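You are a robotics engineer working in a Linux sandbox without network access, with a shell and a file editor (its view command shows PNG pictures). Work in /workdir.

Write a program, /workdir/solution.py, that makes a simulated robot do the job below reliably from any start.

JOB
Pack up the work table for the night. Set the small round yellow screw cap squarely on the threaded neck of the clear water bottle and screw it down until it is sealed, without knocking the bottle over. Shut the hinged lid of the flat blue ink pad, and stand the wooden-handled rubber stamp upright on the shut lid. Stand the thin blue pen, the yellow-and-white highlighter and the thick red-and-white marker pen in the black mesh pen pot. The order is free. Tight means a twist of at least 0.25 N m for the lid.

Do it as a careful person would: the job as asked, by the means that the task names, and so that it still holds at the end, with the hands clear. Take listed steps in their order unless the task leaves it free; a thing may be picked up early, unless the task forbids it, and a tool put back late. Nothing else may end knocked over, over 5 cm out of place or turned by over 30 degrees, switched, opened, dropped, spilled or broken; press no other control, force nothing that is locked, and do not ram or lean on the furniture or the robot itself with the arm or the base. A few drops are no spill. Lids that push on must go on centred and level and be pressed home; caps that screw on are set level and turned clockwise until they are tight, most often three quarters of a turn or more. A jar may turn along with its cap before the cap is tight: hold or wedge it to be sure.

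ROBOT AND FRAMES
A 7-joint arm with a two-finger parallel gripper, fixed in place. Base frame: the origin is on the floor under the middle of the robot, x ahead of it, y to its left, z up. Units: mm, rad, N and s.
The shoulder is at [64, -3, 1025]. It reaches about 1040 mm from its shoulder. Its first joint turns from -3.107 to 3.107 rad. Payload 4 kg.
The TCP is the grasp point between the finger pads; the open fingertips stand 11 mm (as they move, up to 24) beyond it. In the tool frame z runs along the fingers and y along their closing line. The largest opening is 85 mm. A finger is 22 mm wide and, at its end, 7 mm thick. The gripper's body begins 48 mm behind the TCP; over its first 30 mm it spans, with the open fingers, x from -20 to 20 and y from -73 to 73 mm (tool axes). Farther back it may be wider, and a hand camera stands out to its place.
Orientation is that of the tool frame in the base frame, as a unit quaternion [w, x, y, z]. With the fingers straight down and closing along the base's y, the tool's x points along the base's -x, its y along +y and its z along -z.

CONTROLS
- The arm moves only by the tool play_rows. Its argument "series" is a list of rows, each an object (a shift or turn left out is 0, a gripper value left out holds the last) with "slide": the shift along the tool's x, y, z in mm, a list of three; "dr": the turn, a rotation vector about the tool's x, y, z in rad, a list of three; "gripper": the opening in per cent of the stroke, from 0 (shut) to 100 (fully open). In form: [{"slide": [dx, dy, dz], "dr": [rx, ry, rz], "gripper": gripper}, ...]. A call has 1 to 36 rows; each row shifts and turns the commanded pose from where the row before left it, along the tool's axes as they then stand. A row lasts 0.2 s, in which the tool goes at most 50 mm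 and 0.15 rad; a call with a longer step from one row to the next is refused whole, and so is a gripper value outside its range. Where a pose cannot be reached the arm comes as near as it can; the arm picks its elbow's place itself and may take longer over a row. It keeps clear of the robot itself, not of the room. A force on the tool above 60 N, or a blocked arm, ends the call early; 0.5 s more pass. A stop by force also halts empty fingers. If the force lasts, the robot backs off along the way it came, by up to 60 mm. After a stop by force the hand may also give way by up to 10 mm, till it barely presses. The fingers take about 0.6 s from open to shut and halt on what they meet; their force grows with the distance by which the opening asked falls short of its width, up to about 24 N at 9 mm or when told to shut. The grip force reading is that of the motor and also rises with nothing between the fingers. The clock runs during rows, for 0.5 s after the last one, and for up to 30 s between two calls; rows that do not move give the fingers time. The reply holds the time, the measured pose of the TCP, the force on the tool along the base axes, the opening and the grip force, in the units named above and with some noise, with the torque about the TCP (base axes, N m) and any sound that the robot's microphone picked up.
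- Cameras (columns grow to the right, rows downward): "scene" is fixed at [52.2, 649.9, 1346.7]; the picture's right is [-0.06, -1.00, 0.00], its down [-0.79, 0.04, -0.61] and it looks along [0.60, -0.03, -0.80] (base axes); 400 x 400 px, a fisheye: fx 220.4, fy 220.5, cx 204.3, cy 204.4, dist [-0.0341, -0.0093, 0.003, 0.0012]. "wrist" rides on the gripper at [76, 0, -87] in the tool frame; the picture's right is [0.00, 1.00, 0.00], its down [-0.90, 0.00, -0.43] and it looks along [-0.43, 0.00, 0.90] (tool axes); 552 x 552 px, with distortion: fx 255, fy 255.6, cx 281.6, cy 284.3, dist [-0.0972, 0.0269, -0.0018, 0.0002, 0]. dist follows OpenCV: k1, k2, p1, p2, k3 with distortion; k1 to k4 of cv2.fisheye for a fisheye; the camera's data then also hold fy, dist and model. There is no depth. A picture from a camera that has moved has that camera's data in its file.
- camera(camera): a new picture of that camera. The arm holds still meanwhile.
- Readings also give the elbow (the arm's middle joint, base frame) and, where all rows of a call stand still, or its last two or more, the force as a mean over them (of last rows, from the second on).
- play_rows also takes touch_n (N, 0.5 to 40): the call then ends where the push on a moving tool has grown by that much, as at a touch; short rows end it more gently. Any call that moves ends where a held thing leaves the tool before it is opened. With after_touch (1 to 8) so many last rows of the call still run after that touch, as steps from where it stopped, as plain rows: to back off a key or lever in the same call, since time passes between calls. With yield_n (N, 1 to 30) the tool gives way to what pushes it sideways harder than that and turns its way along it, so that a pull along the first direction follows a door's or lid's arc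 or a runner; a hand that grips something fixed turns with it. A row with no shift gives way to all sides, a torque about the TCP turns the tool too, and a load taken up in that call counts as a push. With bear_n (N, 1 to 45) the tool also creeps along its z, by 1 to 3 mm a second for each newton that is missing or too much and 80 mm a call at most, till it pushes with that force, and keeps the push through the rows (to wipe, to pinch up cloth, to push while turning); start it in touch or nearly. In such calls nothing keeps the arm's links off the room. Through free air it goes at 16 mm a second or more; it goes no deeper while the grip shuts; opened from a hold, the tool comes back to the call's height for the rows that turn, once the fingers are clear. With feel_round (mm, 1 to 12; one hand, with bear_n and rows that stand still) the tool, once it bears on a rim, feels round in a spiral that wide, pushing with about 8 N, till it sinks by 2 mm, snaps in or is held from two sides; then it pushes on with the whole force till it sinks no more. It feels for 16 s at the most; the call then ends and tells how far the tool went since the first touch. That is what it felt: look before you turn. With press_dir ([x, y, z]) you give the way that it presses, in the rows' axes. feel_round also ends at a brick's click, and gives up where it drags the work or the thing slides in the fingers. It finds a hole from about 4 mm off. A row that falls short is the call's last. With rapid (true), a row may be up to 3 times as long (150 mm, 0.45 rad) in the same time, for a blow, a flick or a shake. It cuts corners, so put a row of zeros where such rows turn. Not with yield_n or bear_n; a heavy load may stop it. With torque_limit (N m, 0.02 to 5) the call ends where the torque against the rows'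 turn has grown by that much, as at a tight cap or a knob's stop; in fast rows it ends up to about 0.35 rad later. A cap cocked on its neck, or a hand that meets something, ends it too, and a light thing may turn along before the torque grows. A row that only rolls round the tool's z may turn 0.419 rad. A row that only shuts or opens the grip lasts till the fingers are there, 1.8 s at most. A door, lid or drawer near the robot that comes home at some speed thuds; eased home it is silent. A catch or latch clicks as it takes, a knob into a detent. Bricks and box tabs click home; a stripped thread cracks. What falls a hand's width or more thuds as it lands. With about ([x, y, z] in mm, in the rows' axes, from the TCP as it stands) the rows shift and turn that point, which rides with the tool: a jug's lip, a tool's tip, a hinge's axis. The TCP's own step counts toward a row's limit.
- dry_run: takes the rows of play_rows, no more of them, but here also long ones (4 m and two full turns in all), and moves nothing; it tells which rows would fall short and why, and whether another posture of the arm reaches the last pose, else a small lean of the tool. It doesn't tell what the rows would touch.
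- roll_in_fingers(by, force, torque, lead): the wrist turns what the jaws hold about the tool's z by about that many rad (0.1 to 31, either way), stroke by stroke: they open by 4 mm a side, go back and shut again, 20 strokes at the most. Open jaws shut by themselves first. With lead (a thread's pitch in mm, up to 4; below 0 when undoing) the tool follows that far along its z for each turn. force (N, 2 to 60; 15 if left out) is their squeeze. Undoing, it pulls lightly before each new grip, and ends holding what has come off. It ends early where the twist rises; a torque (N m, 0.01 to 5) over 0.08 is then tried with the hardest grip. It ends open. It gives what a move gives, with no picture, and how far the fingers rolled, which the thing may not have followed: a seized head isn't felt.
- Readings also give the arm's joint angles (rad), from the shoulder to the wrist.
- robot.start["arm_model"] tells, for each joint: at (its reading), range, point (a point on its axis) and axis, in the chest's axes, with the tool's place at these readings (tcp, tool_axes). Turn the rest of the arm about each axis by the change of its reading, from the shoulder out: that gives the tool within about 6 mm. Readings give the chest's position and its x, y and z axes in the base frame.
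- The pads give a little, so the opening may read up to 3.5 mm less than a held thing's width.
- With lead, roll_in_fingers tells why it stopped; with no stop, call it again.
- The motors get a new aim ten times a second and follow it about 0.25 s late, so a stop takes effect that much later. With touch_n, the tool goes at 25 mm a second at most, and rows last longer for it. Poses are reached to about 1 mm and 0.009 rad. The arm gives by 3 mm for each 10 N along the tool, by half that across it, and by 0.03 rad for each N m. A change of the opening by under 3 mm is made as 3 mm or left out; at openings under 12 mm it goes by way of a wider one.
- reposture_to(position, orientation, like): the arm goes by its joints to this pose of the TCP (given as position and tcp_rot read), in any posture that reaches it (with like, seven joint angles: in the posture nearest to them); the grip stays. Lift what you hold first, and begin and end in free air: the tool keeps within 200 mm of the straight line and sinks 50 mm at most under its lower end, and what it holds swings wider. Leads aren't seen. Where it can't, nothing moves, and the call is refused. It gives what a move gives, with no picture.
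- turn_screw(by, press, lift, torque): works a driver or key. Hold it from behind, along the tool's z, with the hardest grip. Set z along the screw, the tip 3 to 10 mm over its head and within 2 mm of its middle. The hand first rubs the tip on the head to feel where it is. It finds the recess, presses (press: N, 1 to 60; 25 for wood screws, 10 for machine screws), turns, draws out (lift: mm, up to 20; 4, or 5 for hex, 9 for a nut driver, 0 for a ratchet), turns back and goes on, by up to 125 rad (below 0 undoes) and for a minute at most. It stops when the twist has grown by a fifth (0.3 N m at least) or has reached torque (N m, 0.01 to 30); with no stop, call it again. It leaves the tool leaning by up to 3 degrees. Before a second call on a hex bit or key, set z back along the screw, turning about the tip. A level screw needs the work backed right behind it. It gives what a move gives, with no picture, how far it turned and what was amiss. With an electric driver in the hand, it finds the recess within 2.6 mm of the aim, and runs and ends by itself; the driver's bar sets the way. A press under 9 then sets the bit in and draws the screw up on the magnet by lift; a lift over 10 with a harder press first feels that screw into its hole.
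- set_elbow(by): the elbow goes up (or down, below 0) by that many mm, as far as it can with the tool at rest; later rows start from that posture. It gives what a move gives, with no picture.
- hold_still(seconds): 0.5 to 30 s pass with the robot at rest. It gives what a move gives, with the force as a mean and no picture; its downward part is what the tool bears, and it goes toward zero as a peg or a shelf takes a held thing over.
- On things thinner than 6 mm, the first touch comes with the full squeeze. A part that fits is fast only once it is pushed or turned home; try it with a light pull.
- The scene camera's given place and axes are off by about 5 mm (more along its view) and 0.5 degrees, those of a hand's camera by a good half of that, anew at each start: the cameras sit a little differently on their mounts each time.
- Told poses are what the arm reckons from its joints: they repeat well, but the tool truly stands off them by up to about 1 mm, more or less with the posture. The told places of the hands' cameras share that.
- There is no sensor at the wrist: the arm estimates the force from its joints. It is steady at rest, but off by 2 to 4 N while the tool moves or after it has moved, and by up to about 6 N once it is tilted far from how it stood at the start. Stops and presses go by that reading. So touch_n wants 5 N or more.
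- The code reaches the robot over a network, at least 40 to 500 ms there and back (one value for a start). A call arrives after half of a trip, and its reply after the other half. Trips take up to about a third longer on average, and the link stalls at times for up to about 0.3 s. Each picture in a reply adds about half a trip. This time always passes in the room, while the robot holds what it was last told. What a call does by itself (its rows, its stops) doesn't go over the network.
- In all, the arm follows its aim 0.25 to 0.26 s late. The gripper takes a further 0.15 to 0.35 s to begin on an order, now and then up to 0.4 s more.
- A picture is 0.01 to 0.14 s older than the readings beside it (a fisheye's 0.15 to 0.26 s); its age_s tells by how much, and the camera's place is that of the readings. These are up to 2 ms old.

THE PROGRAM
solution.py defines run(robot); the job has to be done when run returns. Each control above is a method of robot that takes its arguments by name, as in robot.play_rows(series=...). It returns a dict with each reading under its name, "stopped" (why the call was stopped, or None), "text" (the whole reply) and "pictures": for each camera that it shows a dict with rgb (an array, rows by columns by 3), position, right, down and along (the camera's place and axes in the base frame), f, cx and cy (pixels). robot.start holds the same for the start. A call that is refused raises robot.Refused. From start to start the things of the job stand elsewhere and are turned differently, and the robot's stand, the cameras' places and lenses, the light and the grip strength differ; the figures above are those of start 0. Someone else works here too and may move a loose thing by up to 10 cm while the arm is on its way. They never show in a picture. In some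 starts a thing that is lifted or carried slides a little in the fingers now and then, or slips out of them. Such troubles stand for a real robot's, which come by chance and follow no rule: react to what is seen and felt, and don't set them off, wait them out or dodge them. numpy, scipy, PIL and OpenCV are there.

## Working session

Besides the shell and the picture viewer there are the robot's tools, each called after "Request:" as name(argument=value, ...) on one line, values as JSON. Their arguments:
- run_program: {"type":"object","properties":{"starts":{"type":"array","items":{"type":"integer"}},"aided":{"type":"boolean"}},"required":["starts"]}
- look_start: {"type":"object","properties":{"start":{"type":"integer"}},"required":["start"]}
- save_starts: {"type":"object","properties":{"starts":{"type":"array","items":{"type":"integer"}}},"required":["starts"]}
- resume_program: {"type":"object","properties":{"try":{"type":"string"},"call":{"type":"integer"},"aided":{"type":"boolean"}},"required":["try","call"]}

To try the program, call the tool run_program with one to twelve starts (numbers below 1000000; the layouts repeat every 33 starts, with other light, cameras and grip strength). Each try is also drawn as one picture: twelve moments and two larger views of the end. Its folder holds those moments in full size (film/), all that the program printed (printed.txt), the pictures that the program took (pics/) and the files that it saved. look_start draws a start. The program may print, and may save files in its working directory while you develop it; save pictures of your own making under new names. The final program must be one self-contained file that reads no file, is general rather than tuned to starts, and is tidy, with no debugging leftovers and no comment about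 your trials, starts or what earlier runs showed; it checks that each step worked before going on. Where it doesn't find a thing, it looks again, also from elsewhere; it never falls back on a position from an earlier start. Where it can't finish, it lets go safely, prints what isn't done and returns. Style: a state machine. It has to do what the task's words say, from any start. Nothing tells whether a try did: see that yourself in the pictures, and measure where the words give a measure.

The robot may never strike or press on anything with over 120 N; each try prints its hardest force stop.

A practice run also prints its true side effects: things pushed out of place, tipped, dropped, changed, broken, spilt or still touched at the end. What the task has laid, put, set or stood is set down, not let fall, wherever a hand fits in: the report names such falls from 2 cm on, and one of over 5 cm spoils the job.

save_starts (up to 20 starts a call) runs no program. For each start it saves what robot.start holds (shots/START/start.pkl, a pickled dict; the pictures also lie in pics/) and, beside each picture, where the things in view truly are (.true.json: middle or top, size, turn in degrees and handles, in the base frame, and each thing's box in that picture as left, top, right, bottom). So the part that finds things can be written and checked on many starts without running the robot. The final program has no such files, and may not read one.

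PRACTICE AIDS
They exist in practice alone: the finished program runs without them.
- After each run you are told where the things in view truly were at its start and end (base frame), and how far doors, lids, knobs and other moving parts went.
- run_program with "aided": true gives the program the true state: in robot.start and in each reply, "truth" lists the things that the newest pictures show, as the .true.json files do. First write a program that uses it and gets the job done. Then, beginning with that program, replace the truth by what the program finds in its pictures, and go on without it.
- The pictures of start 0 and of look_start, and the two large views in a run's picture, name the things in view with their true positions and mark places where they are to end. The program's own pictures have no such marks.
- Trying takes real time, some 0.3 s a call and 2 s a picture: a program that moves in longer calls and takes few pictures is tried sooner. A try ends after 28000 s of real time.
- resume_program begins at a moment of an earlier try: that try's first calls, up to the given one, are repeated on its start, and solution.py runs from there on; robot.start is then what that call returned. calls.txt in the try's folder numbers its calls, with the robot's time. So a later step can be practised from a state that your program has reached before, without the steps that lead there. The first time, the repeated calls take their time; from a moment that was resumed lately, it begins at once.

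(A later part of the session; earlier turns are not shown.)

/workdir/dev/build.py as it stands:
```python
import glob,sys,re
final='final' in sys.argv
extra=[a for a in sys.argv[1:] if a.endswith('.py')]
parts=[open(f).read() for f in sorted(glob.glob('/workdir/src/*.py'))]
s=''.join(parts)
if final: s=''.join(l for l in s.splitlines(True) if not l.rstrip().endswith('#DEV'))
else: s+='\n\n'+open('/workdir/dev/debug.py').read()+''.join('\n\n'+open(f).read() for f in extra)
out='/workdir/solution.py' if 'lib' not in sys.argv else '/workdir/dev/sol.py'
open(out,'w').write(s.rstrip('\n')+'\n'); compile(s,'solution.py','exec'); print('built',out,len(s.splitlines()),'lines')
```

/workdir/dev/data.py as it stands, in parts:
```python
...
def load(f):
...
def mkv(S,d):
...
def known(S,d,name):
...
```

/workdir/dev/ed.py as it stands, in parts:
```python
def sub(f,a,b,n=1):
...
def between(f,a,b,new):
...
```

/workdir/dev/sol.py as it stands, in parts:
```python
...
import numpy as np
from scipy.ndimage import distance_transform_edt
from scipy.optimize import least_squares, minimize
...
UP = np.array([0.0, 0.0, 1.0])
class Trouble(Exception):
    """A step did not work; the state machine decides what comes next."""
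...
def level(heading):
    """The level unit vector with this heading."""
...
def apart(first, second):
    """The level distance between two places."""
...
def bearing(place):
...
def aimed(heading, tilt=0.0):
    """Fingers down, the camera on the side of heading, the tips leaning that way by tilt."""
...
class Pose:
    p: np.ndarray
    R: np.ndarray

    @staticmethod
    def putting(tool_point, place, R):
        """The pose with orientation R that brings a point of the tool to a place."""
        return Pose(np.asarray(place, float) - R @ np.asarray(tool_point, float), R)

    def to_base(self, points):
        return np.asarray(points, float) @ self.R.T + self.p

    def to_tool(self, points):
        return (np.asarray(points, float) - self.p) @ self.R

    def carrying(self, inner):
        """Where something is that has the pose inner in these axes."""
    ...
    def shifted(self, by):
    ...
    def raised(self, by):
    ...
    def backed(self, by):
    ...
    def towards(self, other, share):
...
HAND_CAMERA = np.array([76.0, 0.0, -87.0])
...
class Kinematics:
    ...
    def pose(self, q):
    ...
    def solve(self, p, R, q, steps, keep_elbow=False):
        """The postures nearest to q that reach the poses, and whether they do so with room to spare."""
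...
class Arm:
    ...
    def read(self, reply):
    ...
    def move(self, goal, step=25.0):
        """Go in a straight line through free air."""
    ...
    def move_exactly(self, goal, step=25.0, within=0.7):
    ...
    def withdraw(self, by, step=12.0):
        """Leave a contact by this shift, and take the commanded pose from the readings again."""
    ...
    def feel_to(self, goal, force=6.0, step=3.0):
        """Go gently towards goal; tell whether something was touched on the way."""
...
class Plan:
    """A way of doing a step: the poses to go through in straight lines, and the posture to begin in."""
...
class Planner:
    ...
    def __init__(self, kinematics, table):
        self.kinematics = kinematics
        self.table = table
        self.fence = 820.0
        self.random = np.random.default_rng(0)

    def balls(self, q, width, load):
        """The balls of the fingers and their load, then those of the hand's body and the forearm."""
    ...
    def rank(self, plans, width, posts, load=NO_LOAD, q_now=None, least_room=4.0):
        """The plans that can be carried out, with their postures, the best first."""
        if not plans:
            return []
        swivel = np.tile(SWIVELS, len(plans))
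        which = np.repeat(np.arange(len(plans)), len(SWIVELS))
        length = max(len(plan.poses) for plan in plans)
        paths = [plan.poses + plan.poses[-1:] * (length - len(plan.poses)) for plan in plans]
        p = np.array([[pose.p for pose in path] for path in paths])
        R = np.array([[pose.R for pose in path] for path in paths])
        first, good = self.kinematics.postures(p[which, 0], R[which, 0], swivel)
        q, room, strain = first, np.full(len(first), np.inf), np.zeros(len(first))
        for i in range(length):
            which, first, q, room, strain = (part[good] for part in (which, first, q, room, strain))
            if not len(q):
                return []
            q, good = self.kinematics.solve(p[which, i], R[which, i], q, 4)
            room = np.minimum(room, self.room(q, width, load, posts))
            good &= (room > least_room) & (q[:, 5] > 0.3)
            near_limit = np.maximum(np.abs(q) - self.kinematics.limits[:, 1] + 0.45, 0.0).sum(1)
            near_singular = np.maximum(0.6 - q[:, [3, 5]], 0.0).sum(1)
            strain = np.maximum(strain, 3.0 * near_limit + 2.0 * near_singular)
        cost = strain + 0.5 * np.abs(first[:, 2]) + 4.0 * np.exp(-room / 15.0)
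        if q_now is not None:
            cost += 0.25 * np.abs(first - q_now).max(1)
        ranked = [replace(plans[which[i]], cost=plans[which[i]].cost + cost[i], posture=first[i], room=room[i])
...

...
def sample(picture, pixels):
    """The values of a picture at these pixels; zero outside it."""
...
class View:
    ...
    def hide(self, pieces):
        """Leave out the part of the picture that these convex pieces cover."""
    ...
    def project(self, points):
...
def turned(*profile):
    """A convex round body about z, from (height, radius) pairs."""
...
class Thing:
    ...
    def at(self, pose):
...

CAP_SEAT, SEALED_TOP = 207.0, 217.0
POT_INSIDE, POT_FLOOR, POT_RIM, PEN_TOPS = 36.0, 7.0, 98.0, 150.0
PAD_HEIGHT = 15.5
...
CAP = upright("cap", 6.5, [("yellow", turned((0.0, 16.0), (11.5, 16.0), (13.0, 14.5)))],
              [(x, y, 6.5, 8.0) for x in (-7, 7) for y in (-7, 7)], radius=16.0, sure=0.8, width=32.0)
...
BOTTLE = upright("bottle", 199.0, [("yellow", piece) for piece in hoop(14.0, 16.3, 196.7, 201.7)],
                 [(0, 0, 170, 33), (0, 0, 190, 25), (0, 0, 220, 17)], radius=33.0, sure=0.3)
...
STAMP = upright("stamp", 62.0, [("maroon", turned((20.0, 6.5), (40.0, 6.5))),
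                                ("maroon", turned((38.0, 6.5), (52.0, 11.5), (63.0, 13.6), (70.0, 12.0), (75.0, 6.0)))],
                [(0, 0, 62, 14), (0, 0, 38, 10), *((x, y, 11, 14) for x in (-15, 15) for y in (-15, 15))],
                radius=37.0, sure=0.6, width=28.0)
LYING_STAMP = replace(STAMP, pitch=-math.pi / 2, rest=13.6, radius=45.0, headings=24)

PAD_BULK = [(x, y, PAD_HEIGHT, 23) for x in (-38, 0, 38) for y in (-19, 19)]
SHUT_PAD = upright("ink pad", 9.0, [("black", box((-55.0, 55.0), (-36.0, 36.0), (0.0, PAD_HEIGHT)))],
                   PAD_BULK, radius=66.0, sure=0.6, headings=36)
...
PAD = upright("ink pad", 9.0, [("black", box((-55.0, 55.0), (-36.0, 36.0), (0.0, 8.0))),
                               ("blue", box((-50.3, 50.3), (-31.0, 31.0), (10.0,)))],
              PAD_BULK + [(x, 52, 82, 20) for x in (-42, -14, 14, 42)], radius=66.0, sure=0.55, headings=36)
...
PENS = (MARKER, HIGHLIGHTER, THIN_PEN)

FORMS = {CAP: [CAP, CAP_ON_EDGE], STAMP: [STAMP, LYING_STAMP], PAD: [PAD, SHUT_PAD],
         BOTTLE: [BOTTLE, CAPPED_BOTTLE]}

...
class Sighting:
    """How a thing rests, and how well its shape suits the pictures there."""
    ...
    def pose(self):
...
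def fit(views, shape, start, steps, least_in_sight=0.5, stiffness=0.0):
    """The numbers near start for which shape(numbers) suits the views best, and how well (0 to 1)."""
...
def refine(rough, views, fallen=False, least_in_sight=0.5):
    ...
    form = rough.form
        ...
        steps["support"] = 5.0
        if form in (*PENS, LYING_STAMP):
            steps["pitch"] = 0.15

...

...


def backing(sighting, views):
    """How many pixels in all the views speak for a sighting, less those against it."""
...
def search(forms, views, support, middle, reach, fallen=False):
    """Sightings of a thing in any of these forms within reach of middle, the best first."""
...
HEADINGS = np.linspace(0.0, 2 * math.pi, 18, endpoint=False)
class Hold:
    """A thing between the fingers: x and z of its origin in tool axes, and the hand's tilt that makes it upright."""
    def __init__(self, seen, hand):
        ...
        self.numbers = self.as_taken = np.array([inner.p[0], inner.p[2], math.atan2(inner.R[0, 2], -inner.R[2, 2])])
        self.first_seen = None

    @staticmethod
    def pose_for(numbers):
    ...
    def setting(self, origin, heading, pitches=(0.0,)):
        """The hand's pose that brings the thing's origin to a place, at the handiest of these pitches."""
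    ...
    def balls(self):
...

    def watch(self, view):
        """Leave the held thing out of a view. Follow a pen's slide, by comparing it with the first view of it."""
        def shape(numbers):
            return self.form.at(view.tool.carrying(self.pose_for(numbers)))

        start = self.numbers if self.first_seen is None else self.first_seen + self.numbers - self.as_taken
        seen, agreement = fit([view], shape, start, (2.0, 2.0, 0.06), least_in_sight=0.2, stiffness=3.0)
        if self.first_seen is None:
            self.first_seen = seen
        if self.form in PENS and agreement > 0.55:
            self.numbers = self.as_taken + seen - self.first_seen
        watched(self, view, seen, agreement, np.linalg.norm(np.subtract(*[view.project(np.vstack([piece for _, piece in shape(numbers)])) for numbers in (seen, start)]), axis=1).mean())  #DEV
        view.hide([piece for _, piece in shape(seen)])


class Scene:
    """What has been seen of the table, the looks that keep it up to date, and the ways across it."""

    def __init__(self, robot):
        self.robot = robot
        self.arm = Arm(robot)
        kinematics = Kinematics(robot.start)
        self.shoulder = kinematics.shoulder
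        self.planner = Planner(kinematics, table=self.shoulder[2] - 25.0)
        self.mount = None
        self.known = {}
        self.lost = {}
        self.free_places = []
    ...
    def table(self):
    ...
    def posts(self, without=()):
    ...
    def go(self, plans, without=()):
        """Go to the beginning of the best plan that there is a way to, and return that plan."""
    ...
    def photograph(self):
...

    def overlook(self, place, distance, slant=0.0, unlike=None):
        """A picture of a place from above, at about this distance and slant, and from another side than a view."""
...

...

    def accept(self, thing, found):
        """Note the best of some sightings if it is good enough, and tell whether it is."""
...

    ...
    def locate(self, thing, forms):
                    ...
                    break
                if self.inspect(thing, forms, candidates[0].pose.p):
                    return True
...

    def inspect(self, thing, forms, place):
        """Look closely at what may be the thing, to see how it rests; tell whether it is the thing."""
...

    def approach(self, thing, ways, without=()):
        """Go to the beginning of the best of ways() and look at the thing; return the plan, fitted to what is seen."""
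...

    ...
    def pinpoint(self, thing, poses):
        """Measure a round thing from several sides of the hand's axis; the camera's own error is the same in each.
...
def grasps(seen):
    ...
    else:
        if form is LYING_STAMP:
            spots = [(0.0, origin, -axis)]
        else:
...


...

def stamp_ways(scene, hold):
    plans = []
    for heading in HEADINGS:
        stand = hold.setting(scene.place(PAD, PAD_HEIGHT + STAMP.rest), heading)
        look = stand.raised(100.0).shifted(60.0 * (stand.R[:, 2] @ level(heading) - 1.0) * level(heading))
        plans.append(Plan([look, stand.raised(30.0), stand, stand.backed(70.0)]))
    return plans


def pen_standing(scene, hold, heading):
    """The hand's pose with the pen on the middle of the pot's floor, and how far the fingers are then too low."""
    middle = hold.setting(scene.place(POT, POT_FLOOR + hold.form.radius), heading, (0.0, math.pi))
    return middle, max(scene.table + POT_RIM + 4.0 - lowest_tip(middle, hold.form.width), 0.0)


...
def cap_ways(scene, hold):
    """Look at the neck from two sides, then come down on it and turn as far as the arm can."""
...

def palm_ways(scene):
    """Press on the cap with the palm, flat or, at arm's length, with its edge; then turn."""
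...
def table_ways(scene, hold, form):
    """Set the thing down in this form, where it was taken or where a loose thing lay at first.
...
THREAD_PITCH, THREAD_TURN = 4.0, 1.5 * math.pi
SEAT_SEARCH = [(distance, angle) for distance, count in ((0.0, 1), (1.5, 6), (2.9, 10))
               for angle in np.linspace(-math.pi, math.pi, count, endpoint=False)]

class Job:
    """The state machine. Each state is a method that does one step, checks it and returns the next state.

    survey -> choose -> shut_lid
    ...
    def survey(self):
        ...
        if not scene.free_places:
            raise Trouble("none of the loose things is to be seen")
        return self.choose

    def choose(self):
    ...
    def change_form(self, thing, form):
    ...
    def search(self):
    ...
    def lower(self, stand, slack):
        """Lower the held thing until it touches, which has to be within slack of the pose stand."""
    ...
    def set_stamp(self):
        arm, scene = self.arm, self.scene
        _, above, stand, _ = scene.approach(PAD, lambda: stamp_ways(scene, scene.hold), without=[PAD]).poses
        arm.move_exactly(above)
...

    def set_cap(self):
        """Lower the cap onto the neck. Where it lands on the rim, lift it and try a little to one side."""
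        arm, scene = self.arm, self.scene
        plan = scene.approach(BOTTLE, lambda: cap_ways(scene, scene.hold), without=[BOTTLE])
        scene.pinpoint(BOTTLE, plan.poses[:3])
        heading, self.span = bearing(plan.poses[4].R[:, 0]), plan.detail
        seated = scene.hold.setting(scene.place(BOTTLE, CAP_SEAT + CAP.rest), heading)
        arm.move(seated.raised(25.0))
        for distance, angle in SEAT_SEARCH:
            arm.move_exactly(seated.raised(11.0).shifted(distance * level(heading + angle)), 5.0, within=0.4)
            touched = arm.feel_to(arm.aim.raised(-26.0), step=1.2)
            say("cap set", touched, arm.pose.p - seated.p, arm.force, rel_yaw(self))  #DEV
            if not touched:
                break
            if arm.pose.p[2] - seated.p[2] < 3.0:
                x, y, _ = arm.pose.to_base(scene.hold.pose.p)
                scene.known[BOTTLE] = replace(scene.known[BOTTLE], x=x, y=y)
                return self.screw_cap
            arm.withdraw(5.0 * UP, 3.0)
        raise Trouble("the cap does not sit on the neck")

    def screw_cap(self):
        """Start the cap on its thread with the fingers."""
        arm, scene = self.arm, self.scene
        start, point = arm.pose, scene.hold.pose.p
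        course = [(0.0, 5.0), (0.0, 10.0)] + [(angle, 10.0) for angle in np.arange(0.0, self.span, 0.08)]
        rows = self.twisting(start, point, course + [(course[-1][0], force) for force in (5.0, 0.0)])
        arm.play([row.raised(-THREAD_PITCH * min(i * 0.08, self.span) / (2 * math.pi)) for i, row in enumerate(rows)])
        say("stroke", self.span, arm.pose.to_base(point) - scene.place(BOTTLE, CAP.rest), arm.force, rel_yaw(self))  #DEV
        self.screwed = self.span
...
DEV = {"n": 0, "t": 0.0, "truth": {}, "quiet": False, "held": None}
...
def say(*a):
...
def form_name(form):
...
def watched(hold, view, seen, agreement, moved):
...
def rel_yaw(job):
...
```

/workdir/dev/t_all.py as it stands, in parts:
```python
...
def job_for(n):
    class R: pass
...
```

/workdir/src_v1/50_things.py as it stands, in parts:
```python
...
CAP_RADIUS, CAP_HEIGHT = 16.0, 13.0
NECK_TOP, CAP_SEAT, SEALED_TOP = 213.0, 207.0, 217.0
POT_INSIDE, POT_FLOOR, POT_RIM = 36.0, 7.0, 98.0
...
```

View /workdir/pics/m.png

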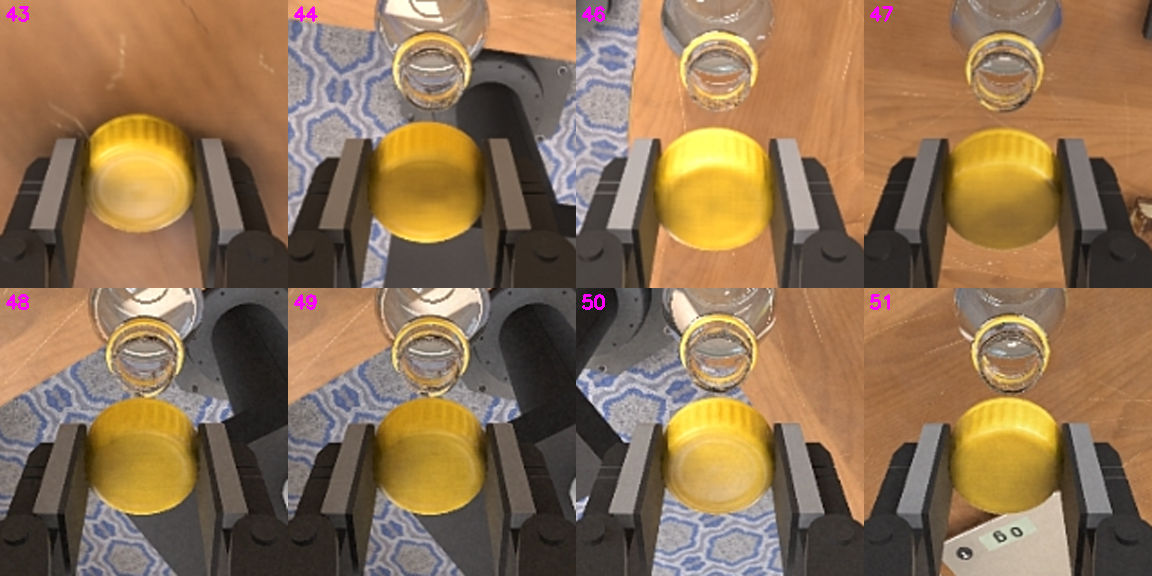

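```bash
cd /workdir && python3 - <<'E'
import sys; sys.path.insert(0,'/workdir/dev')
from data import *
for run in sorted(glob.glob('runs/041*')+glob.glob('runs/037*')+glob.glob('runs/034*')):
    out=[]
    for f in sorted(glob.glob(run+'/v*.pkl')):
        d=pickle.load(open(f,'rb'))
        if d.get('hold') and d['hold'][0]=='CAP' and 'lid' in d['fresh']:
            c=(np.array(d['truth']['lid']['centre'])-d['p'])@d['R']
            out.append('%s w%.1f (%.1f,%.1f) t%s'%(f.split('/v')[1][:3],d['width'],c[0],c[2],d['truth']['lid']['tilt']))
    print(run[5:],' | '.join(out[:5]))
E
```

```text
034_start0 008 w31.2 (0.2,17.2) t0 | 009 w31.2 (0.3,17.3) t1 | 010 w31.2 (0.0,17.5) t1 | 011 w31.2 (0.6,17.5) t0 | 012 w31.2 (-0.2,18.1) t0
034_start1 008 w31.7 (0.6,18.0) t0 | 009 w31.7 (0.4,18.2) t0 | 010 w31.7 (0.3,18.3) t0 | 011 w31.7 (0.6,18.7) t0 | 012 w31.7 (0.0,18.5) t0
034_start12 008 w31.2 (-5.1,19.2) t0 | 009 w31.2 (-6.0,20.0) t43 | 010 w31.2 (-5.2,19.2) t43 | 011 w31.2 (-5.6,19.4) t30 | 012 w31.2 (-4.0,19.8) t3
034_start31 008 w31.2 (-5.9,20.1) t0 | 009 w31.2 (-6.0,20.5) t63 | 010 w31.2 (-6.1,20.0) t63 | 011 w31.2 (-6.5,19.8) t43 | 012 w31.2 (-7.4,19.6) t0
037_start0 010 w31.2 (-0.1,17.5) t0 | 011 w31.2 (0.2,17.5) t1 | 012 w31.2 (0.4,17.7) t1 | 013 w31.2 (-0.3,18.0) t0 | 014 w31.2 (0.0,18.0) t0
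037_start12 010 w31.2 (-5.2,19.7) t0 | 011 w31.2 (-5.5,19.3) t50 | 012 w31.2 (-5.4,19.8) t50 | 013 w31.2 (-4.8,19.1) t35 | 014 w31.2 (-3.6,19.0) t3
037_start26 010 w31.2 (0.8,17.2) t0 | 011 w30.8 (0.6,17.8) t1 | 012 w30.8 (0.4,17.7) t1 | 013 w30.8 (0.1,18.3) t0 | 014 w30.8 (-0.3,18.1) t0
037_start5 010 w31.2 (-0.6,19.3) t0 | 011 w31.2 (-1.0,20.3) t1 | 012 w31.2 (-1.3,20.3) t1 | 013 w31.2 (-0.8,20.3) t0 | 014 w31.2 (-1.1,20.2) t0
041_start2 046 w31.5 (0.6,18.1) t0 | 047 w31.5 (0.5,18.7) t0 | 048 w31.5 (1.3,18.4) t0 | 049 w31.5 (0.6,18.7) t0 | 050 w31.5 (-0.6,18.7) t0
041_start3 045 w31.2 (-0.3,18.0) t0 | 046 w31.2 (-0.3,18.2) t0 | 047 w31.2 (-0.1,18.2) t0 | 048 w31.2 (0.2,18.4) t1 | 049 w31.2 (0.1,18.2) t0
041_start4 061 w31.5 (0.1,18.0) t0 | 062 w31.2 (0.5,17.3) t0 | 063 w31.2 (0.5,18.3) t0 | 064 w31.2 (-0.6,18.2) t0 | 065 w31.2 (-0.5,18.0) t0
041_start6 043 w31.3 (1.3,16.2) t0 | 044 w31.0 (0.0,12.9) t0 | 045 w31.0 (0.6,12.8) t0 | 046 w31.0 (0.9,10.1) t0 | 047 w31.0 (1.0,9.9) t0
041_start8 043 w31.2 (1.0,18.0) t0 | 044 w31.2 (0.1,19.0) t1 | 045 w31.2 (-0.0,18.9) t1 | 046 w31.2 (0.7,18.3) t1 | 047 w31.2 (1.0,18.7) t0
041_start9 047 w31.5 (0.8,18.2) t0 | 048 w31.5 (0.4,18.2) t0 | 049 w31.5 (0.7,18.3) t0 | 050 w31.5 (0.9,19.2) t0 | 051 w31.5 (0.6,19.0) t0
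```

```bash
cd /workdir && cat > dev/t_capheld.py <<'E'
import sys; sys.path.insert(0,'dev')
from show import *
S.DEV['quiet']=True
def edgefit(v,shape,start):
    # outline fit on sub-pixel edges
    rgb=v.rgb.astype(np.float32); 
    yel=(np.minimum(rgb[...,0],rgb[...,1])-rgb[...,2])/(rgb[...,1]+20)
    best=np.array(start,float)
    def outline(n):
        px=v.project(np.vstack([p for _,p in shape(n)])); return px
    px=outline(best); c=px.mean(0); ang=np.r_[np.linspace(-.8,.8,17)+np.pi/2,np.linspace(-.8,.8,17)-np.pi/2]; dirs=np.c_[np.cos(ang),np.sin(ang)]
    def radii(n):
        h=cv2.convexHull(outline(n).astype(np.float32))[:,0].astype(float)-c; e=np.roll(h,-1,0)-h; nrm=np.c_[e[:,1],-e[:,0]]; d=(nrm*h).sum(1); t=dirs@nrm.T/d
        return 1/t.max(1)
    r0=radii(best); t=np.arange(-4,4.01,.25)
    prof=S.sample(yel,c+dirs[:,None]*(r0[:,None]+t)[...,None])
    ins,out=prof[:,:5].mean(1),prof[:,-5:].mean(1); a=np.clip((prof-out[:,None])/(ins-out+1e-6)[:,None],0,1); r=r0-4.125+a.sum(1)*.25; ok=ins-out>.2
    return S.least_squares(lambda n:(radii(n)-r)[ok],best,loss='soft_l1',f_scale=.2,diff_step=None,x_scale=1,jac='3-point',method='trf').x if ok.sum()>10 else best
for run in sorted(glob.glob('runs/041*')+glob.glob('runs/037*')):
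    out=[]; first=None; T=[]
    for f in sorted(glob.glob(run+'/v*.pkl')):
        d=pickle.load(open(f,'rb'))
        if d.get('hold') and d['hold'][0]=='CAP' and 'lid' in d['fresh']:
            d=load(f); v=mkv(S,d); c=(np.array(d['truth']['lid']['centre'])-d['p'])@d['R']; tk=d['hold'][2]
            shape=lambda n: S.CAP.at(v.tool.carrying(S.Hold.pose_for([*n,tk[2]])))
            seen,a=S.fit([v],shape,tk[:2],(2.,2.),least_in_sight=.2,stiffness=0.3)
            if first is None: first=seen
            out.append('(%.1f,%.1f)'%tuple(seen-first+tk[:2]-c[[0,2]]))
    print(run[5:],' '.join(out[:9]))
E
python3 dev/t_capheld.py
```

```text
037_start0 (0.1,0.5) (-3.4,6.8) (-2.8,5.8) (-1.3,2.6) (-0.5,-0.0)
037_start12 (0.1,0.9) (3.3,-5.1) (5.3,-10.2) (-1.3,3.6) (-1.3,3.0)
037_start26 (-0.6,0.6) (-1.5,-0.3) (-1.0,-0.7) (-0.2,-1.4) (0.5,-2.3)
037_start5 (-0.2,-0.5) (-3.5,1.1) (-3.0,1.1) (-2.3,0.9) (-0.2,0.3)
041_start2 (-0.2,-0.1) (-0.9,1.1) (-1.1,0.9) (-0.1,1.3) (3.1,-0.5)
041_start3 (0.3,0.2) (-1.2,1.5) (-1.3,1.6) (-1.2,2.8) (1.7,-0.7) (-1.1,1.1) (-1.2,1.2) (0.4,1.0) (0.8,-0.7)
041_start4 (-0.0,-0.3) (-0.7,0.9) (-1.5,1.2) (-1.7,2.4) (0.6,-1.7)
041_start6 (-0.8,1.3) (0.3,0.0) (0.4,-0.8) (0.2,-1.1) (-2.1,0.9)
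041_start8 (-0.7,0.2) (-3.4,2.0) (-3.2,1.8) (-3.6,4.1) (-2.0,1.7)
041_start9 (-0.2,0.2) (1.9,-0.9) (0.6,0.5) (-0.6,0.8) (0.6,-1.5) (0.7,0.3) (0.9,-0.8) (0.2,0.9) (-0.0,-0.6)
```

```bash
cd /workdir && cat > dev/t_capheld.py <<'E'
import sys; sys.path.insert(0,'dev')
from show import *
S.DEV['quiet']=True
def edgefit(v,shape,start,reach):
    rgb=v.rgb.astype(np.float32)
    best=np.array(start,float)
    outline=lambda n: v.project(np.vstack([p for _,p in shape(n)]))
    for it in range(2):
        px=outline(best); c=px.mean(0); ang=np.r_[np.linspace(-.8,.8,21)+np.pi/2,np.linspace(-.8,.8,21)-np.pi/2]; dirs=np.c_[np.cos(ang),np.sin(ang)]
        def radii(n):
            p=outline(n); h=p[cv2.convexHull(p.astype(np.float32),returnPoints=False)[:,0]]-c; e=np.roll(h,-1,0)-h; nrm=np.c_[e[:,1],-e[:,0]]; d=(nrm*h).sum(1); t=dirs@nrm.T/d
            return 1/t.max(1)
        r0=radii(best); t=np.arange(-reach,reach+.01,.25)
        prof=S.sample(rgb,c+dirs[:,None]*(r0[:,None]+t)[...,None])
        ins,out=prof[:,:4].mean(1),prof[:,-4:].mean(1); dv=ins-out
        a=((prof-out[:,None])*dv[:,None]).sum(2)/((dv**2).sum(1)[:,None]+1e-6); r=r0-reach-.125+np.clip(a,0,1).sum(1)*.25; ok=np.linalg.norm(dv,axis=1)>25
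        best=S.least_squares(lambda n:(radii(n)-r)[ok],best,loss='soft_l1',f_scale=.2).x
    return best
for run in sorted(glob.glob('runs/041*')+glob.glob('runs/037*')):
    out=[]; first=None; T=[]
    for f in sorted(glob.glob(run+'/v*.pkl')):
        d=pickle.load(open(f,'rb'))
        if d.get('hold') and d['hold'][0]=='CAP' and 'lid' in d['fresh']:
            d=load(f); v=mkv(S,d); c=(np.array(d['truth']['lid']['centre'])-d['p'])@d['R']; tk=d['hold'][2]
            shape=lambda n: S.CAP.at(v.tool.carrying(S.Hold.pose_for([*n,tk[2]])))
            seen,a=S.fit([v],shape,tk[:2],(2.,2.),least_in_sight=.2,stiffness=3)
            seen=edgefit(v,shape,seen,3.5)
            if first is None: first=seen
            out.append('(%.1f,%.1f)'%tuple(seen-c[[0,2]]))
    print(run[5:],' '.join(out[:9]))
E
python3 dev/t_capheld.py
```

```text
037_start0 (-2.3,1.9) (-5.1,8.0) (-5.6,8.3) (-1.7,1.0) (-3.2,1.8)
037_start12 (-3.5,4.9) (-2.1,3.7) (-1.5,1.7) (-3.8,6.7) (-3.0,4.9)
037_start26 (-3.2,3.8) (-2.6,1.9) (-2.2,1.6) (-1.5,0.6) (-2.7,1.4)
037_start5 (-2.9,2.1) (-3.9,0.3) (-3.5,0.4) (-3.7,1.7) (-2.1,1.6)
041_start2 (-4.8,2.1) (-3.9,0.7) (-4.5,1.1) (-3.3,0.8) (-1.7,1.3)
041_start3 (-2.4,2.1) (-1.8,0.4) (-1.7,0.4) (-2.8,3.2) (-1.6,1.5) (-2.2,0.9) (-2.4,1.3) (-1.9,2.0) (-2.6,1.8)
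041_start4 (-2.2,1.6) (-1.2,0.5) (-1.2,-0.3) (-1.0,-0.0) (-1.1,-0.4)
041_start6 (-3.0,3.0) (-1.5,2.2) (-1.8,2.1) (-3.2,2.9) (-5.0,4.1)
041_start8 (-2.0,1.3) (-1.5,-1.3) (-1.5,-1.2) (-2.5,0.9) (-2.3,0.7)
041_start9 (-2.4,1.3) (-0.6,1.4) (-1.1,1.8) (-1.3,0.3) (-2.4,0.8) (-0.7,1.4) (-0.7,0.5) (-0.5,0.3) (-2.8,1.5)
```

```bash
cd /workdir && cat dev/ed.py && cat > dev/p1.py <<'E'
import sys; sys.path.insert(0,'dev')
from ed import *
sub('00_head',"from scipy.ndimage import distance_transform_edt","from scipy.ndimage import distance_transform_edt, gaussian_filter")
# planner: loads stay over the table
sub('30_planner',"""        self.fence = 820.0
""","""        self.front, self.fence = 0.0, 820.0
""")
sub('30_planner',"""        if q_now is not None:
            cost +=""","""        if len(load):
            cost += np.maximum(self.front - p[which, :, 0].min(1), 0.0) / 30.0
        if q_now is not None:
            cost +=""")
sub('30_planner','''"""The plans that can be carried out, with their postures, the best first."""''','''"""The plans that can be carried out, with their postures, the best first. A load should stay over the table."""''')
# things
sub('50_things',"CAP_SEAT, SEALED_TOP = 207.0, 217.0","NECK_TOP, CAP_SEAT, SEALED_TOP = 213.0, 207.0, 217.0")
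sub('50_things',"*((x, y, 11, 14) for x in (-15, 15) for y in (-15, 15))]","*((x, y, 11, 15) for x in (-16, 16) for y in (-16, 16))]")
sub('50_things',"""LYING_STAMP = replace(STAMP, pitch=-math.pi / 2, rest=13.6, radius=45.0, headings=24)
""","""LYING_STAMP = replace(STAMP, pitch=-math.pi / 2, rest=13.6, radius=45.0, headings=24)
STAMP_ON_END = replace(LYING_STAMP, pitch=LYING_STAMP.pitch - 0.38)
""")
sub('50_things',"STAMP: [STAMP, LYING_STAMP], PAD: [PAD, SHUT_PAD],\n         BOTTLE","STAMP: [STAMP, LYING_STAMP, STAMP_ON_END], PAD: [PAD, SHUT_PAD],\n         BOTTLE")
# scene
between('70_scene',"        self.first_seen = None\n","\n    @staticmethod\n    def pose_for","""        self.first_seen = None
        self.change = np.zeros(3)
""")
between('70_scene',"    def watch(self, view):","\n\nclass Scene",'''    def watch(self, view):
        """Leave the held thing out of a view, and see how it has slid since the first view of it."""
        def shape(numbers):
            return self.form.at(view.tool.carrying(self.pose_for(numbers)))

        start = self.numbers if self.first_seen is None else self.first_seen + self.change
        seen, agreement = fit([view], shape, start, (2.0, 2.0, 0.06), least_in_sight=0.2, stiffness=3.0)
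        if self.first_seen is None:
            self.first_seen = seen
        if agreement > 0.55:
            self.change = seen - self.first_seen
        if self.form in PENS:
            self.numbers = self.as_taken + self.change
        watched(self, view, seen, agreement, np.linalg.norm(np.subtract(*[view.project(np.vstack([piece for _, piece in shape(numbers)])) for numbers in (seen, start)]), axis=1).mean())  #DEV
        ball = turned((-1.0, 0.4), (-0.4, 1.0), (0.4, 1.0), (1.0, 0.4))
        view.hide([piece for _, piece in shape(self.first_seen + self.change)]
                  + [view.tool.to_base(centre) + radius * ball for *centre, radius in self.balls()])

    def note_touch(self, early):
        """Work out a slide from how much too early the thing touched down, and how far it has gone across the view."""
        x, z, slant = self.as_taken
        down = np.array([-math.sin(slant), math.cos(slant)])
        across = np.array([z - HAND_CAMERA[2], HAND_CAMERA[0] - x])
        slide = np.linalg.solve([down, across], [early + down @ (self.numbers[:2] - (x, z)), across @ self.change[:2]])
        say("slide", early, self.change, slide)  #DEV
        self.numbers = self.as_taken + np.r_[slide, 0.0] * (np.linalg.norm(slide) > 2.2)
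''')
between('70_scene',"    def overlook(self","    def accept(",'''    def overlook(self, place, distance, slant=0.0, unlike=None, across=None):
        """A picture of a place from about this distance and slant; from another side than a view, or across a heading."""
        plans, lean = [], 0.1 if self.hold else -0.15
        for heading, tilt, further in itertools.product(HEADINGS, np.arange(-0.2, 0.9, 0.2), (0.0, 60.0, 140.0)):
            camera = place - (distance + further) * aimed(heading, tilt + lean)[:, 2]
            cost = 3.0 * abs(tilt + lean - slant) + further / 60.0
            if unlike:
                cost += max(0.0, 4.0 - 10.0 * apart(camera, unlike.camera.p) / distance)
            if across is not None:
                cost += 4.0 * abs(math.cos(heading - across))
            plans.append(Plan([Pose.putting(HAND_CAMERA, camera, aimed(heading, tilt))], cost))
        self.go(plans)
        return self.photograph()

    def look_round(self, place, distance, across=None):
        """Two pictures of a place, from above and at a slant."""
        above = self.overlook(place, distance)
        return [above, self.overlook(place, distance, 0.45 if across is None else 0.65, above, across)]

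''')
sub('70_scene',"if self.inspect(thing, forms, candidates[0].pose.p):","if self.inspect(thing, forms, candidates[0]):")
between('70_scene',"    def inspect(self","    def approach(",'''    def inspect(self, thing, forms, rough):
        """Look closely at what may be the thing, to see how it rests; tell whether it is the thing."""
        place = rough.pose.p
        views = self.look_round(place, 250.0, rough.heading if rough.form.pitch and rough.form.headings > 1 else None)
        found = [(backing(one, views), one) for one in search(forms, views, self.table, place, 45.0)]
        if thing.width:
            found += [(backing(one, views) / 1.2, one) for one in search(forms, views, self.table, place, 45.0, True)
                      if one.support > self.table - 3.0 and abs(one.pitch) < 0.6]
        found.sort(key=lambda pair: (pair[1].agreement < pair[1].form.sure, -pair[0]))
        say("inspect", *[(form_name(one.form), round(one.agreement, 2), int(b), round(float(one.support - self.table), 1), round(float(one.pitch), 2)) for b, one in found[:4]])  #DEV
        return self.accept(thing, [one for _, one in found])

''')
sub('60_finding',"if form in (*PENS, LYING_STAMP):","if form in (*PENS, LYING_STAMP, STAMP_ON_END):")
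# job
sub('80_job',"        if form is LYING_STAMP:\n","        if form not in PENS:\n")
between('80_job',"def stamp_ways(","def pen_standing(",'''def stamp_ways(scene, hold):
    """Look at the pad past the stamp, which hides more of the view if it was taken up lying; then come down."""
    plans = []
    for heading in HEADINGS:
        stand = hold.setting(scene.place(PAD, PAD_HEIGHT + STAMP.rest), heading)
        look = stand.raised(100.0).shifted(60.0 * (stand.R[:, 2] @ level(heading) - 1.0) * level(heading))
        if hold.form is not STAMP:
            look = Pose.putting(HAND_CAMERA, scene.place(PAD) - 300.0 * aimed(heading, -0.2)[:, 2], aimed(heading, -0.3))
        above = stand.raised(30.0)
        plans.append(Plan([look, look.towards(above, 0.5), above, stand, stand.backed(70.0)]))
    return plans


''')
sub('80_job',"_, above, stand, _ = scene.approach(PAD, lambda: stamp_ways","*_, above, stand, _ = scene.approach(PAD, lambda: stamp_ways")
between('80_job',"SEAT_SEARCH = ","\n\nclass Job","SEAT_TRIES = 24\n")
sub('80_job',"def palm_ways(scene):",'''def likeliest_seat(misses):
    """Where to try the cap next, from where the neck was seen, after it met the rim at these offsets."""
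    step, clearance = 0.2, 0.7
    offsets = np.dstack(np.meshgrid(*[np.arange(-4.0, 4.1, step)] * 2, [0.0]))
    belief = np.exp(-np.linalg.norm(offsets, axis=2) / 0.7)
    for miss in misses:
        belief *= 1.0 - 0.85 * np.exp(-(np.linalg.norm((offsets - miss)[..., :2], axis=2) / clearance) ** 4)
    return offsets.reshape(-1, 3)[np.argmax(gaussian_filter(belief, 0.55 / step))]


def palm_ways(scene):''')
between('80_job',"    def set_cap(self):","    def screw_cap(",'''    def set_cap(self):
        """Feel for the height of the neck's rim; then lower the cap on the neck, until it sinks past that height."""
        arm, scene = self.arm, self.scene
        plan = scene.approach(BOTTLE, lambda: cap_ways(scene, scene.hold), without=[BOTTLE])
        scene.pinpoint(BOTTLE, plan.poses[:3])
        heading, self.span = bearing(plan.poses[4].R[:, 0]), plan.detail
        neck = scene.place(BOTTLE, NECK_TOP + CAP.rest)
        aside = scene.hold.setting(neck + 4.0 * level(heading + math.pi / 2), heading)
        arm.move(aside.raised(20.0))
        self.lower(aside, 12.0)
        scene.photograph()
        scene.hold.note_touch(arm.pose.p[2] - aside.p[2])
        rim, misses = scene.hold.setting(neck, heading), []
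        rim = rim.raised(arm.pose.p[2] - rim.p[2])
        while len(misses) < SEAT_TRIES:
            arm.withdraw(4.0 * UP, 3.0)
            arm.move_exactly(rim.raised(4.0).shifted(likeliest_seat(misses)), 5.0, within=0.6)
            touched = arm.feel_to(arm.aim.raised(-26.0), step=1.2)
            say("cap set", touched, arm.pose.p - rim.p, arm.force, rel_yaw(self))  #DEV
            if not touched:
                break
            if arm.pose.p[2] < rim.p[2] - 4.2:
                x, y, _ = arm.pose.to_base(scene.hold.pose.p)
                scene.known[BOTTLE] = replace(scene.known[BOTTLE], x=x, y=y)
                return self.screw_cap
            misses.append(arm.pose.p - rim.p)
        raise Trouble("the cap does not sit on the neck")

''')
sub('80_job',"""            raise Trouble("none of the loose things is to be seen")
""","""            raise Trouble("none of the loose things is to be seen")
        scene.planner.front = min(seen.x for seen in scene.known.values()) + 20.0
""")
E
python3 dev/p1.py && python3 dev/build.py lib
```

```text
def sub(f,a,b,n=1):
    f='/workdir/src/'+f if not f.startswith('/') else f
    s=open(f).read(); assert s.count(a)==n,(f,a,s.count(a)); open(f,'w').write(s.replace(a,b))
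def between(f,a,b,new):
    f='/workdir/src/'+f if not f.startswith('/') else f
    s=open(f).read(); assert s.count(a)==1,(f,a,s.count(a)); i=s.index(a); j=s.index(b,i+1) if b else len(s); open(f,'w').write(s[:i]+new+s[j:])Traceback (most recent call last):
  File "/workdir/dev/p1.py", line 3, in <module>
    sub('00_head',"from scipy.ndimage import distance_transform_edt","from scipy.ndimage import distance_transform_edt, gaussian_filter")
    ~~~^^^^^^^^^^^^^^^^^^^^^^^^^^^^^^^^^^^^^^^^^^^^^^^^^^^^^^^^^^^^^^^^^^^^^^^^^^^^^^^^^^^^^^^^^^^^^^^^^^^^^^^^^^^^^^^^^^^^^^^^^^^^^^^^^^
  File "/workdir/dev/ed.py", line 3, in sub
    s=open(f).read(); assert s.count(a)==n,(f,a,s.count(a)); open(f,'w').write(s.replace(a,b))
      ~~~~^^^
FileNotFoundError: [Errno 2] No such file or directory: '/workdir/src/00_head'
```

```bash
cd /workdir && cat > dev/ed.py <<'E'
def path(f): return f if f.startswith('/') else '/workdir/src/'+f+('' if f.endswith('.py') else '.py')
def sub(f,a,b,n=1):
    f=path(f); s=open(f).read(); assert s.count(a)==n,(f,a,s.count(a)); open(f,'w').write(s.replace(a,b))
def between(f,a,b,new):
    f=path(f); s=open(f).read(); assert s.count(a)==1,(f,a,s.count(a)); i=s.index(a); j=s.index(b,i+1) if b else len(s); open(f,'w').write(s[:i]+new+s[j:])
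E
git status >/dev/null 2>&1 || (git init -q . 2>/dev/null && printf 'runs\nshots\npics\nstart0\n__pycache__\n' > .gitignore && git add -A >/dev/null && git -c user.name=r -c user.email=r@r commit -qm base; echo inited); python3 dev/p1.py && python3 dev/build.py lib
```

```text
inited
built /workdir/dev/sol.py 1960 lines
```

```bash
cd /workdir && python3 - <<'E'
import sys; sys.path.insert(0,'dev')
from ed import *
sub('80_job',"""        self.lower(aside, 12.0)
        scene.photograph()
""","""        scene.photograph()
        self.lower(aside, 12.0)
""")
E
python3 dev/build.py lib; cat dev/t_flip.py; sed -n 1,40p dev/t_all.py
```

```text
built /workdir/dev/sol.py 1960 lines
import sys; sys.path.insert(0,'dev')
from t_all import *
for n in map(int,sys.argv[1:]):
    j=job_for(n); sc=j.scene; out=[]; j.change_form(S.PAD,S.SHUT_PAD)
    for p in S.PENS: sc.known.pop(p,None)
    sc.in_pot=np.zeros((1,2)); sc.known[S.STAMP]=S.Sighting(S.STAMP,*sc.place(S.PAD)[:2],795.5)
    sc.known[S.CAP]=replace(sc.known[S.CAP],form=S.OPEN_CAP); j.task=thing=S.CAP
    for i in range(6):
        sc.arm.width=53.
        plan=step(j,S.form_name(sc.known[thing].form),j.pick_ways,[thing],out)
        if not plan or plan.detail==j.set_cap: break
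        sc.hold=S.Hold(sc.known.pop(thing),plan.poses[-3]); sc.arm.width=32.
        form=sc.hold.form if plan.detail==j.put_down else S.CAP_ON_EDGE if sc.hold.form is S.OPEN_CAP else S.CAP
        p2=step(j,'down',lambda:S.table_ways(sc,sc.hold,form),[],out)
        if not p2: break
        x,y,_=p2.poses[1].to_base(sc.hold.pose.p); out.append('m%.0f'%S.apart((x,y),sc.hold.origin))
        sc.known[thing]=S.Sighting(form,x,y,780.,S.bearing(p2.poses[1].R@-sc.hold.pose.R[:,2]) if form.headings>1 else 0); sc.hold=None
    print(n,' '.join(o for o in out if not o.startswith('down') or 'FAIL' in o),flush=True)
import sys; sys.path.insert(0,'dev')
import pickle, json, time, math, glob, numpy as np
import sol as S
from dataclasses import replace
S.DEV["quiet"]=True
def layout(n):
    T={}
    for f in glob.glob('shots/%d/pics/*.true.json'%n):
        T.update({t['name']:t for t in json.load(open(f))['things']})
    for run in sorted(glob.glob('runs/*_start*')):
        if int(run.split('start')[1])%33==n:
            for g in sorted(glob.glob(run+'/v00[1-6]_*.pkl')):
                for k,t in pickle.load(open(g,'rb')).get('truth',{}).items(): T.setdefault(k,t)
    if 'ink pad' not in T: print(n,'no pad'); T['ink pad']={'centre':[450,600,786],'yaw':0}
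    return T
def job_for(n):
    class R: pass
    r=R(); r.start=pickle.load(open('shots/%d/start.pkl'%n,'rb')); r.Refused=Exception
    j=S.Job(r); sc=j.scene; sc.planner.table=780.; T=layout(n)
    def put(form,name,off=0.,h=0.,**k):
        if name not in T: return
        c=np.array(T[name]['centre'],float); s=S.Sighting(form,c[0],c[1],780.,h,**k)
        c=c-off*s.pose.R[:,2]; sc.known[form]=replace(s,x=c[0],y=c[1])
    put(S.BOTTLE,'water bottle'); put(S.POT,'pen pot'); put(S.STAMP,'rubber stamp'); put(S.CAP,'lid')
    if S.CAP not in sc.known and 'marker pen' in T:
        m=T['marker pen']['centre']; sc.known[S.CAP]=S.Sighting(S.CAP,m[0]+69,m[1]+351,780.)
    put(S.PAD,'ink pad',h=math.radians(T['ink pad']['yaw']),lid=1.92)
    put(S.MARKER,'marker pen',-7.5,-math.pi/2); put(S.HIGHLIGHTER,'highlighter',-6.8,-math.pi/2)
    put(S.THIN_PEN,'pen',0,math.radians(T['pen']['yaw']+180) if 'pen' in T else 0)
    sc.planner.fence=max([820.]+[k.x+145 for k in sc.known.values()])
    sc.free_places=[s.pose.p for t,s in sc.known.items() if t.width]
    def take(q,pose): sc.arm.q=q; sc.arm.pose=sc.arm.aim=pose; j.hops+=1; return True
    sc.arm.take_posture=take; j.hops=0
    return j
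def step(j,name,ways,without,out):
    sc=j.scene; t=time.process_time(); j.hops=0
    try: plan=sc.go(ways(),without)
    except S.Trouble: out.append('%s FAIL'%name); return None
    q=sc.arm.q[None]
    for p in plan.poses: q,_=sc.planner.kinematics.solve(p.p[None],p.R[None],q,6)
```

```bash
cd /workdir && sed -n 41,48p dev/t_all.py; cat > dev/t_stamp.py <<'E'
import sys; sys.path.insert(0,'dev')
from t_all import *
rng=np.random.default_rng(1)
for n in map(int,sys.argv[1:]):
  res=[]
  for form in (S.LYING_STAMP,S.STAMP_ON_END):
    j=job_for(n); sc=j.scene; out=[]; j.change_form(S.PAD,S.SHUT_PAD); sc.planner.front=min(k.x for k in sc.known.values())+20
    a,b=sc.place(S.STAMP),sc.place(S.PAD); sc.known.pop(S.STAMP)
    for _ in range(100):
        p=a+rng.uniform(0,1)*(b-a)+rng.normal(0,50,3)
        if min(S.apart(p,q)-q[2] for q in sc.posts())>45: break
    sc.known[S.STAMP]=S.Sighting(form,p[0],p[1],780.,rng.uniform(0,6.28)); j.task=thing=S.STAMP
    for i in range(4):
        sc.arm.width=49.
        plan=step(j,'pick',j.pick_ways,[thing],out)
        if not plan: res.append('PICKFAIL'); break
        sc.hold=S.Hold(sc.known.pop(thing),plan.poses[-3]); sc.arm.width=28.
        if plan.detail==j.set_stamp:
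            p2=step(j,'set',lambda:S.stamp_ways(sc,sc.hold),[S.PAD],out); res.append('ok(%.2f)'%sc.hold.numbers[2] if p2 else 'SETFAIL'); break
        p2=step(j,'down',lambda:S.table_ways(sc,sc.hold,form),[],out)
        if not p2: res.append('DOWNFAIL'); break
        x,y,_=p2.poses[1].to_base(sc.hold.pose.p); res.append('down')
        sc.known[thing]=S.Sighting(form,x,y,780.,S.bearing(p2.poses[1].R@-sc.hold.pose.R[:,2])); sc.hold=None
    res.append('|')
  print(n,' '.join(res),flush=True)
E
(python3 dev/t_stamp.py $(seq 0 2 32) > /tmp/a.txt & python3 dev/t_stamp.py $(seq 1 2 32) > /tmp/b.txt; wait; cat /tmp/a.txt /tmp/b.txt | sort -n)
```

```text
    sc.arm.q=q[0]; sc.arm.pose=sc.arm.aim=plan.poses[-1]
    out.append('%s %.0f/%.0f/%d%s'%(name,plan.cost,min(plan.room,99),j.hops,'(%.0fs)'%(time.process_time()-t) if time.process_time()-t>6 else ''))
    return plan
if __name__=='__main__':
  for n in map(int,sys.argv[1:]):
    j=job_for(n); sc=j.scene; out=[]
    sc.arm.width=0.; step(j,'lid',lambda:S.lid_ways(sc),[S.PAD],out); j.change_form(S.PAD,S.SHUT_PAD)
    for thing,nm in ((S.STAMP,'st'),(S.MARKER,'mk'),(S.HIGHLIGHTER,'hl'),(S.THIN_PEN,'pen'),(S.CAP,'cap')):
0 ok(-0.97) | down down down down |
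1 ok(-0.97) | ok(-1.10) |
2 ok(-0.97) | down down down down |
3 down ok(-0.97) | ok(-1.10) |
4 PICKFAIL | down down down down |
5 ok(-0.97) | down down down down |
6 ok(-0.97) | ok(-1.10) |
7 ok(-0.97) | ok(-1.10) |
8 PICKFAIL | down down ok(-1.10) |
9 PICKFAIL | PICKFAIL |
10 ok(-0.97) | down ok(-1.10) |
11 ok(-0.97) | down down ok(-1.10) |
12 down ok(-0.97) | ok(-1.10) |
13 down ok(-0.97) | ok(-1.10) |
14 down ok(-0.97) | down ok(-1.10) |
15 down PICKFAIL | ok(-1.10) |
16 down ok(-0.97) | down ok(-1.10) |
17 down down down down | down down down down |
18 PICKFAIL | PICKFAIL |
19 down down down down | down down down down |
20 ok(-0.97) | ok(-1.10) |
21 PICKFAIL | down down down down |
22 down down down down | down down down down |
23 ok(-0.97) | down ok(-1.10) |
24 down down down down | ok(-1.10) |
25 down ok(-0.97) | ok(-1.10) |
26 ok(-0.97) | down down down down |
27 down ok(-0.97) | PICKFAIL |
28 down down down down | ok(-1.10) |
29 ok(-0.97) | down down down down |
30 ok(-0.97) | down ok(-1.10) |
31 ok(-0.97) | ok(-1.10) |
32 ok(-0.97) | down ok(-1.10) |
```

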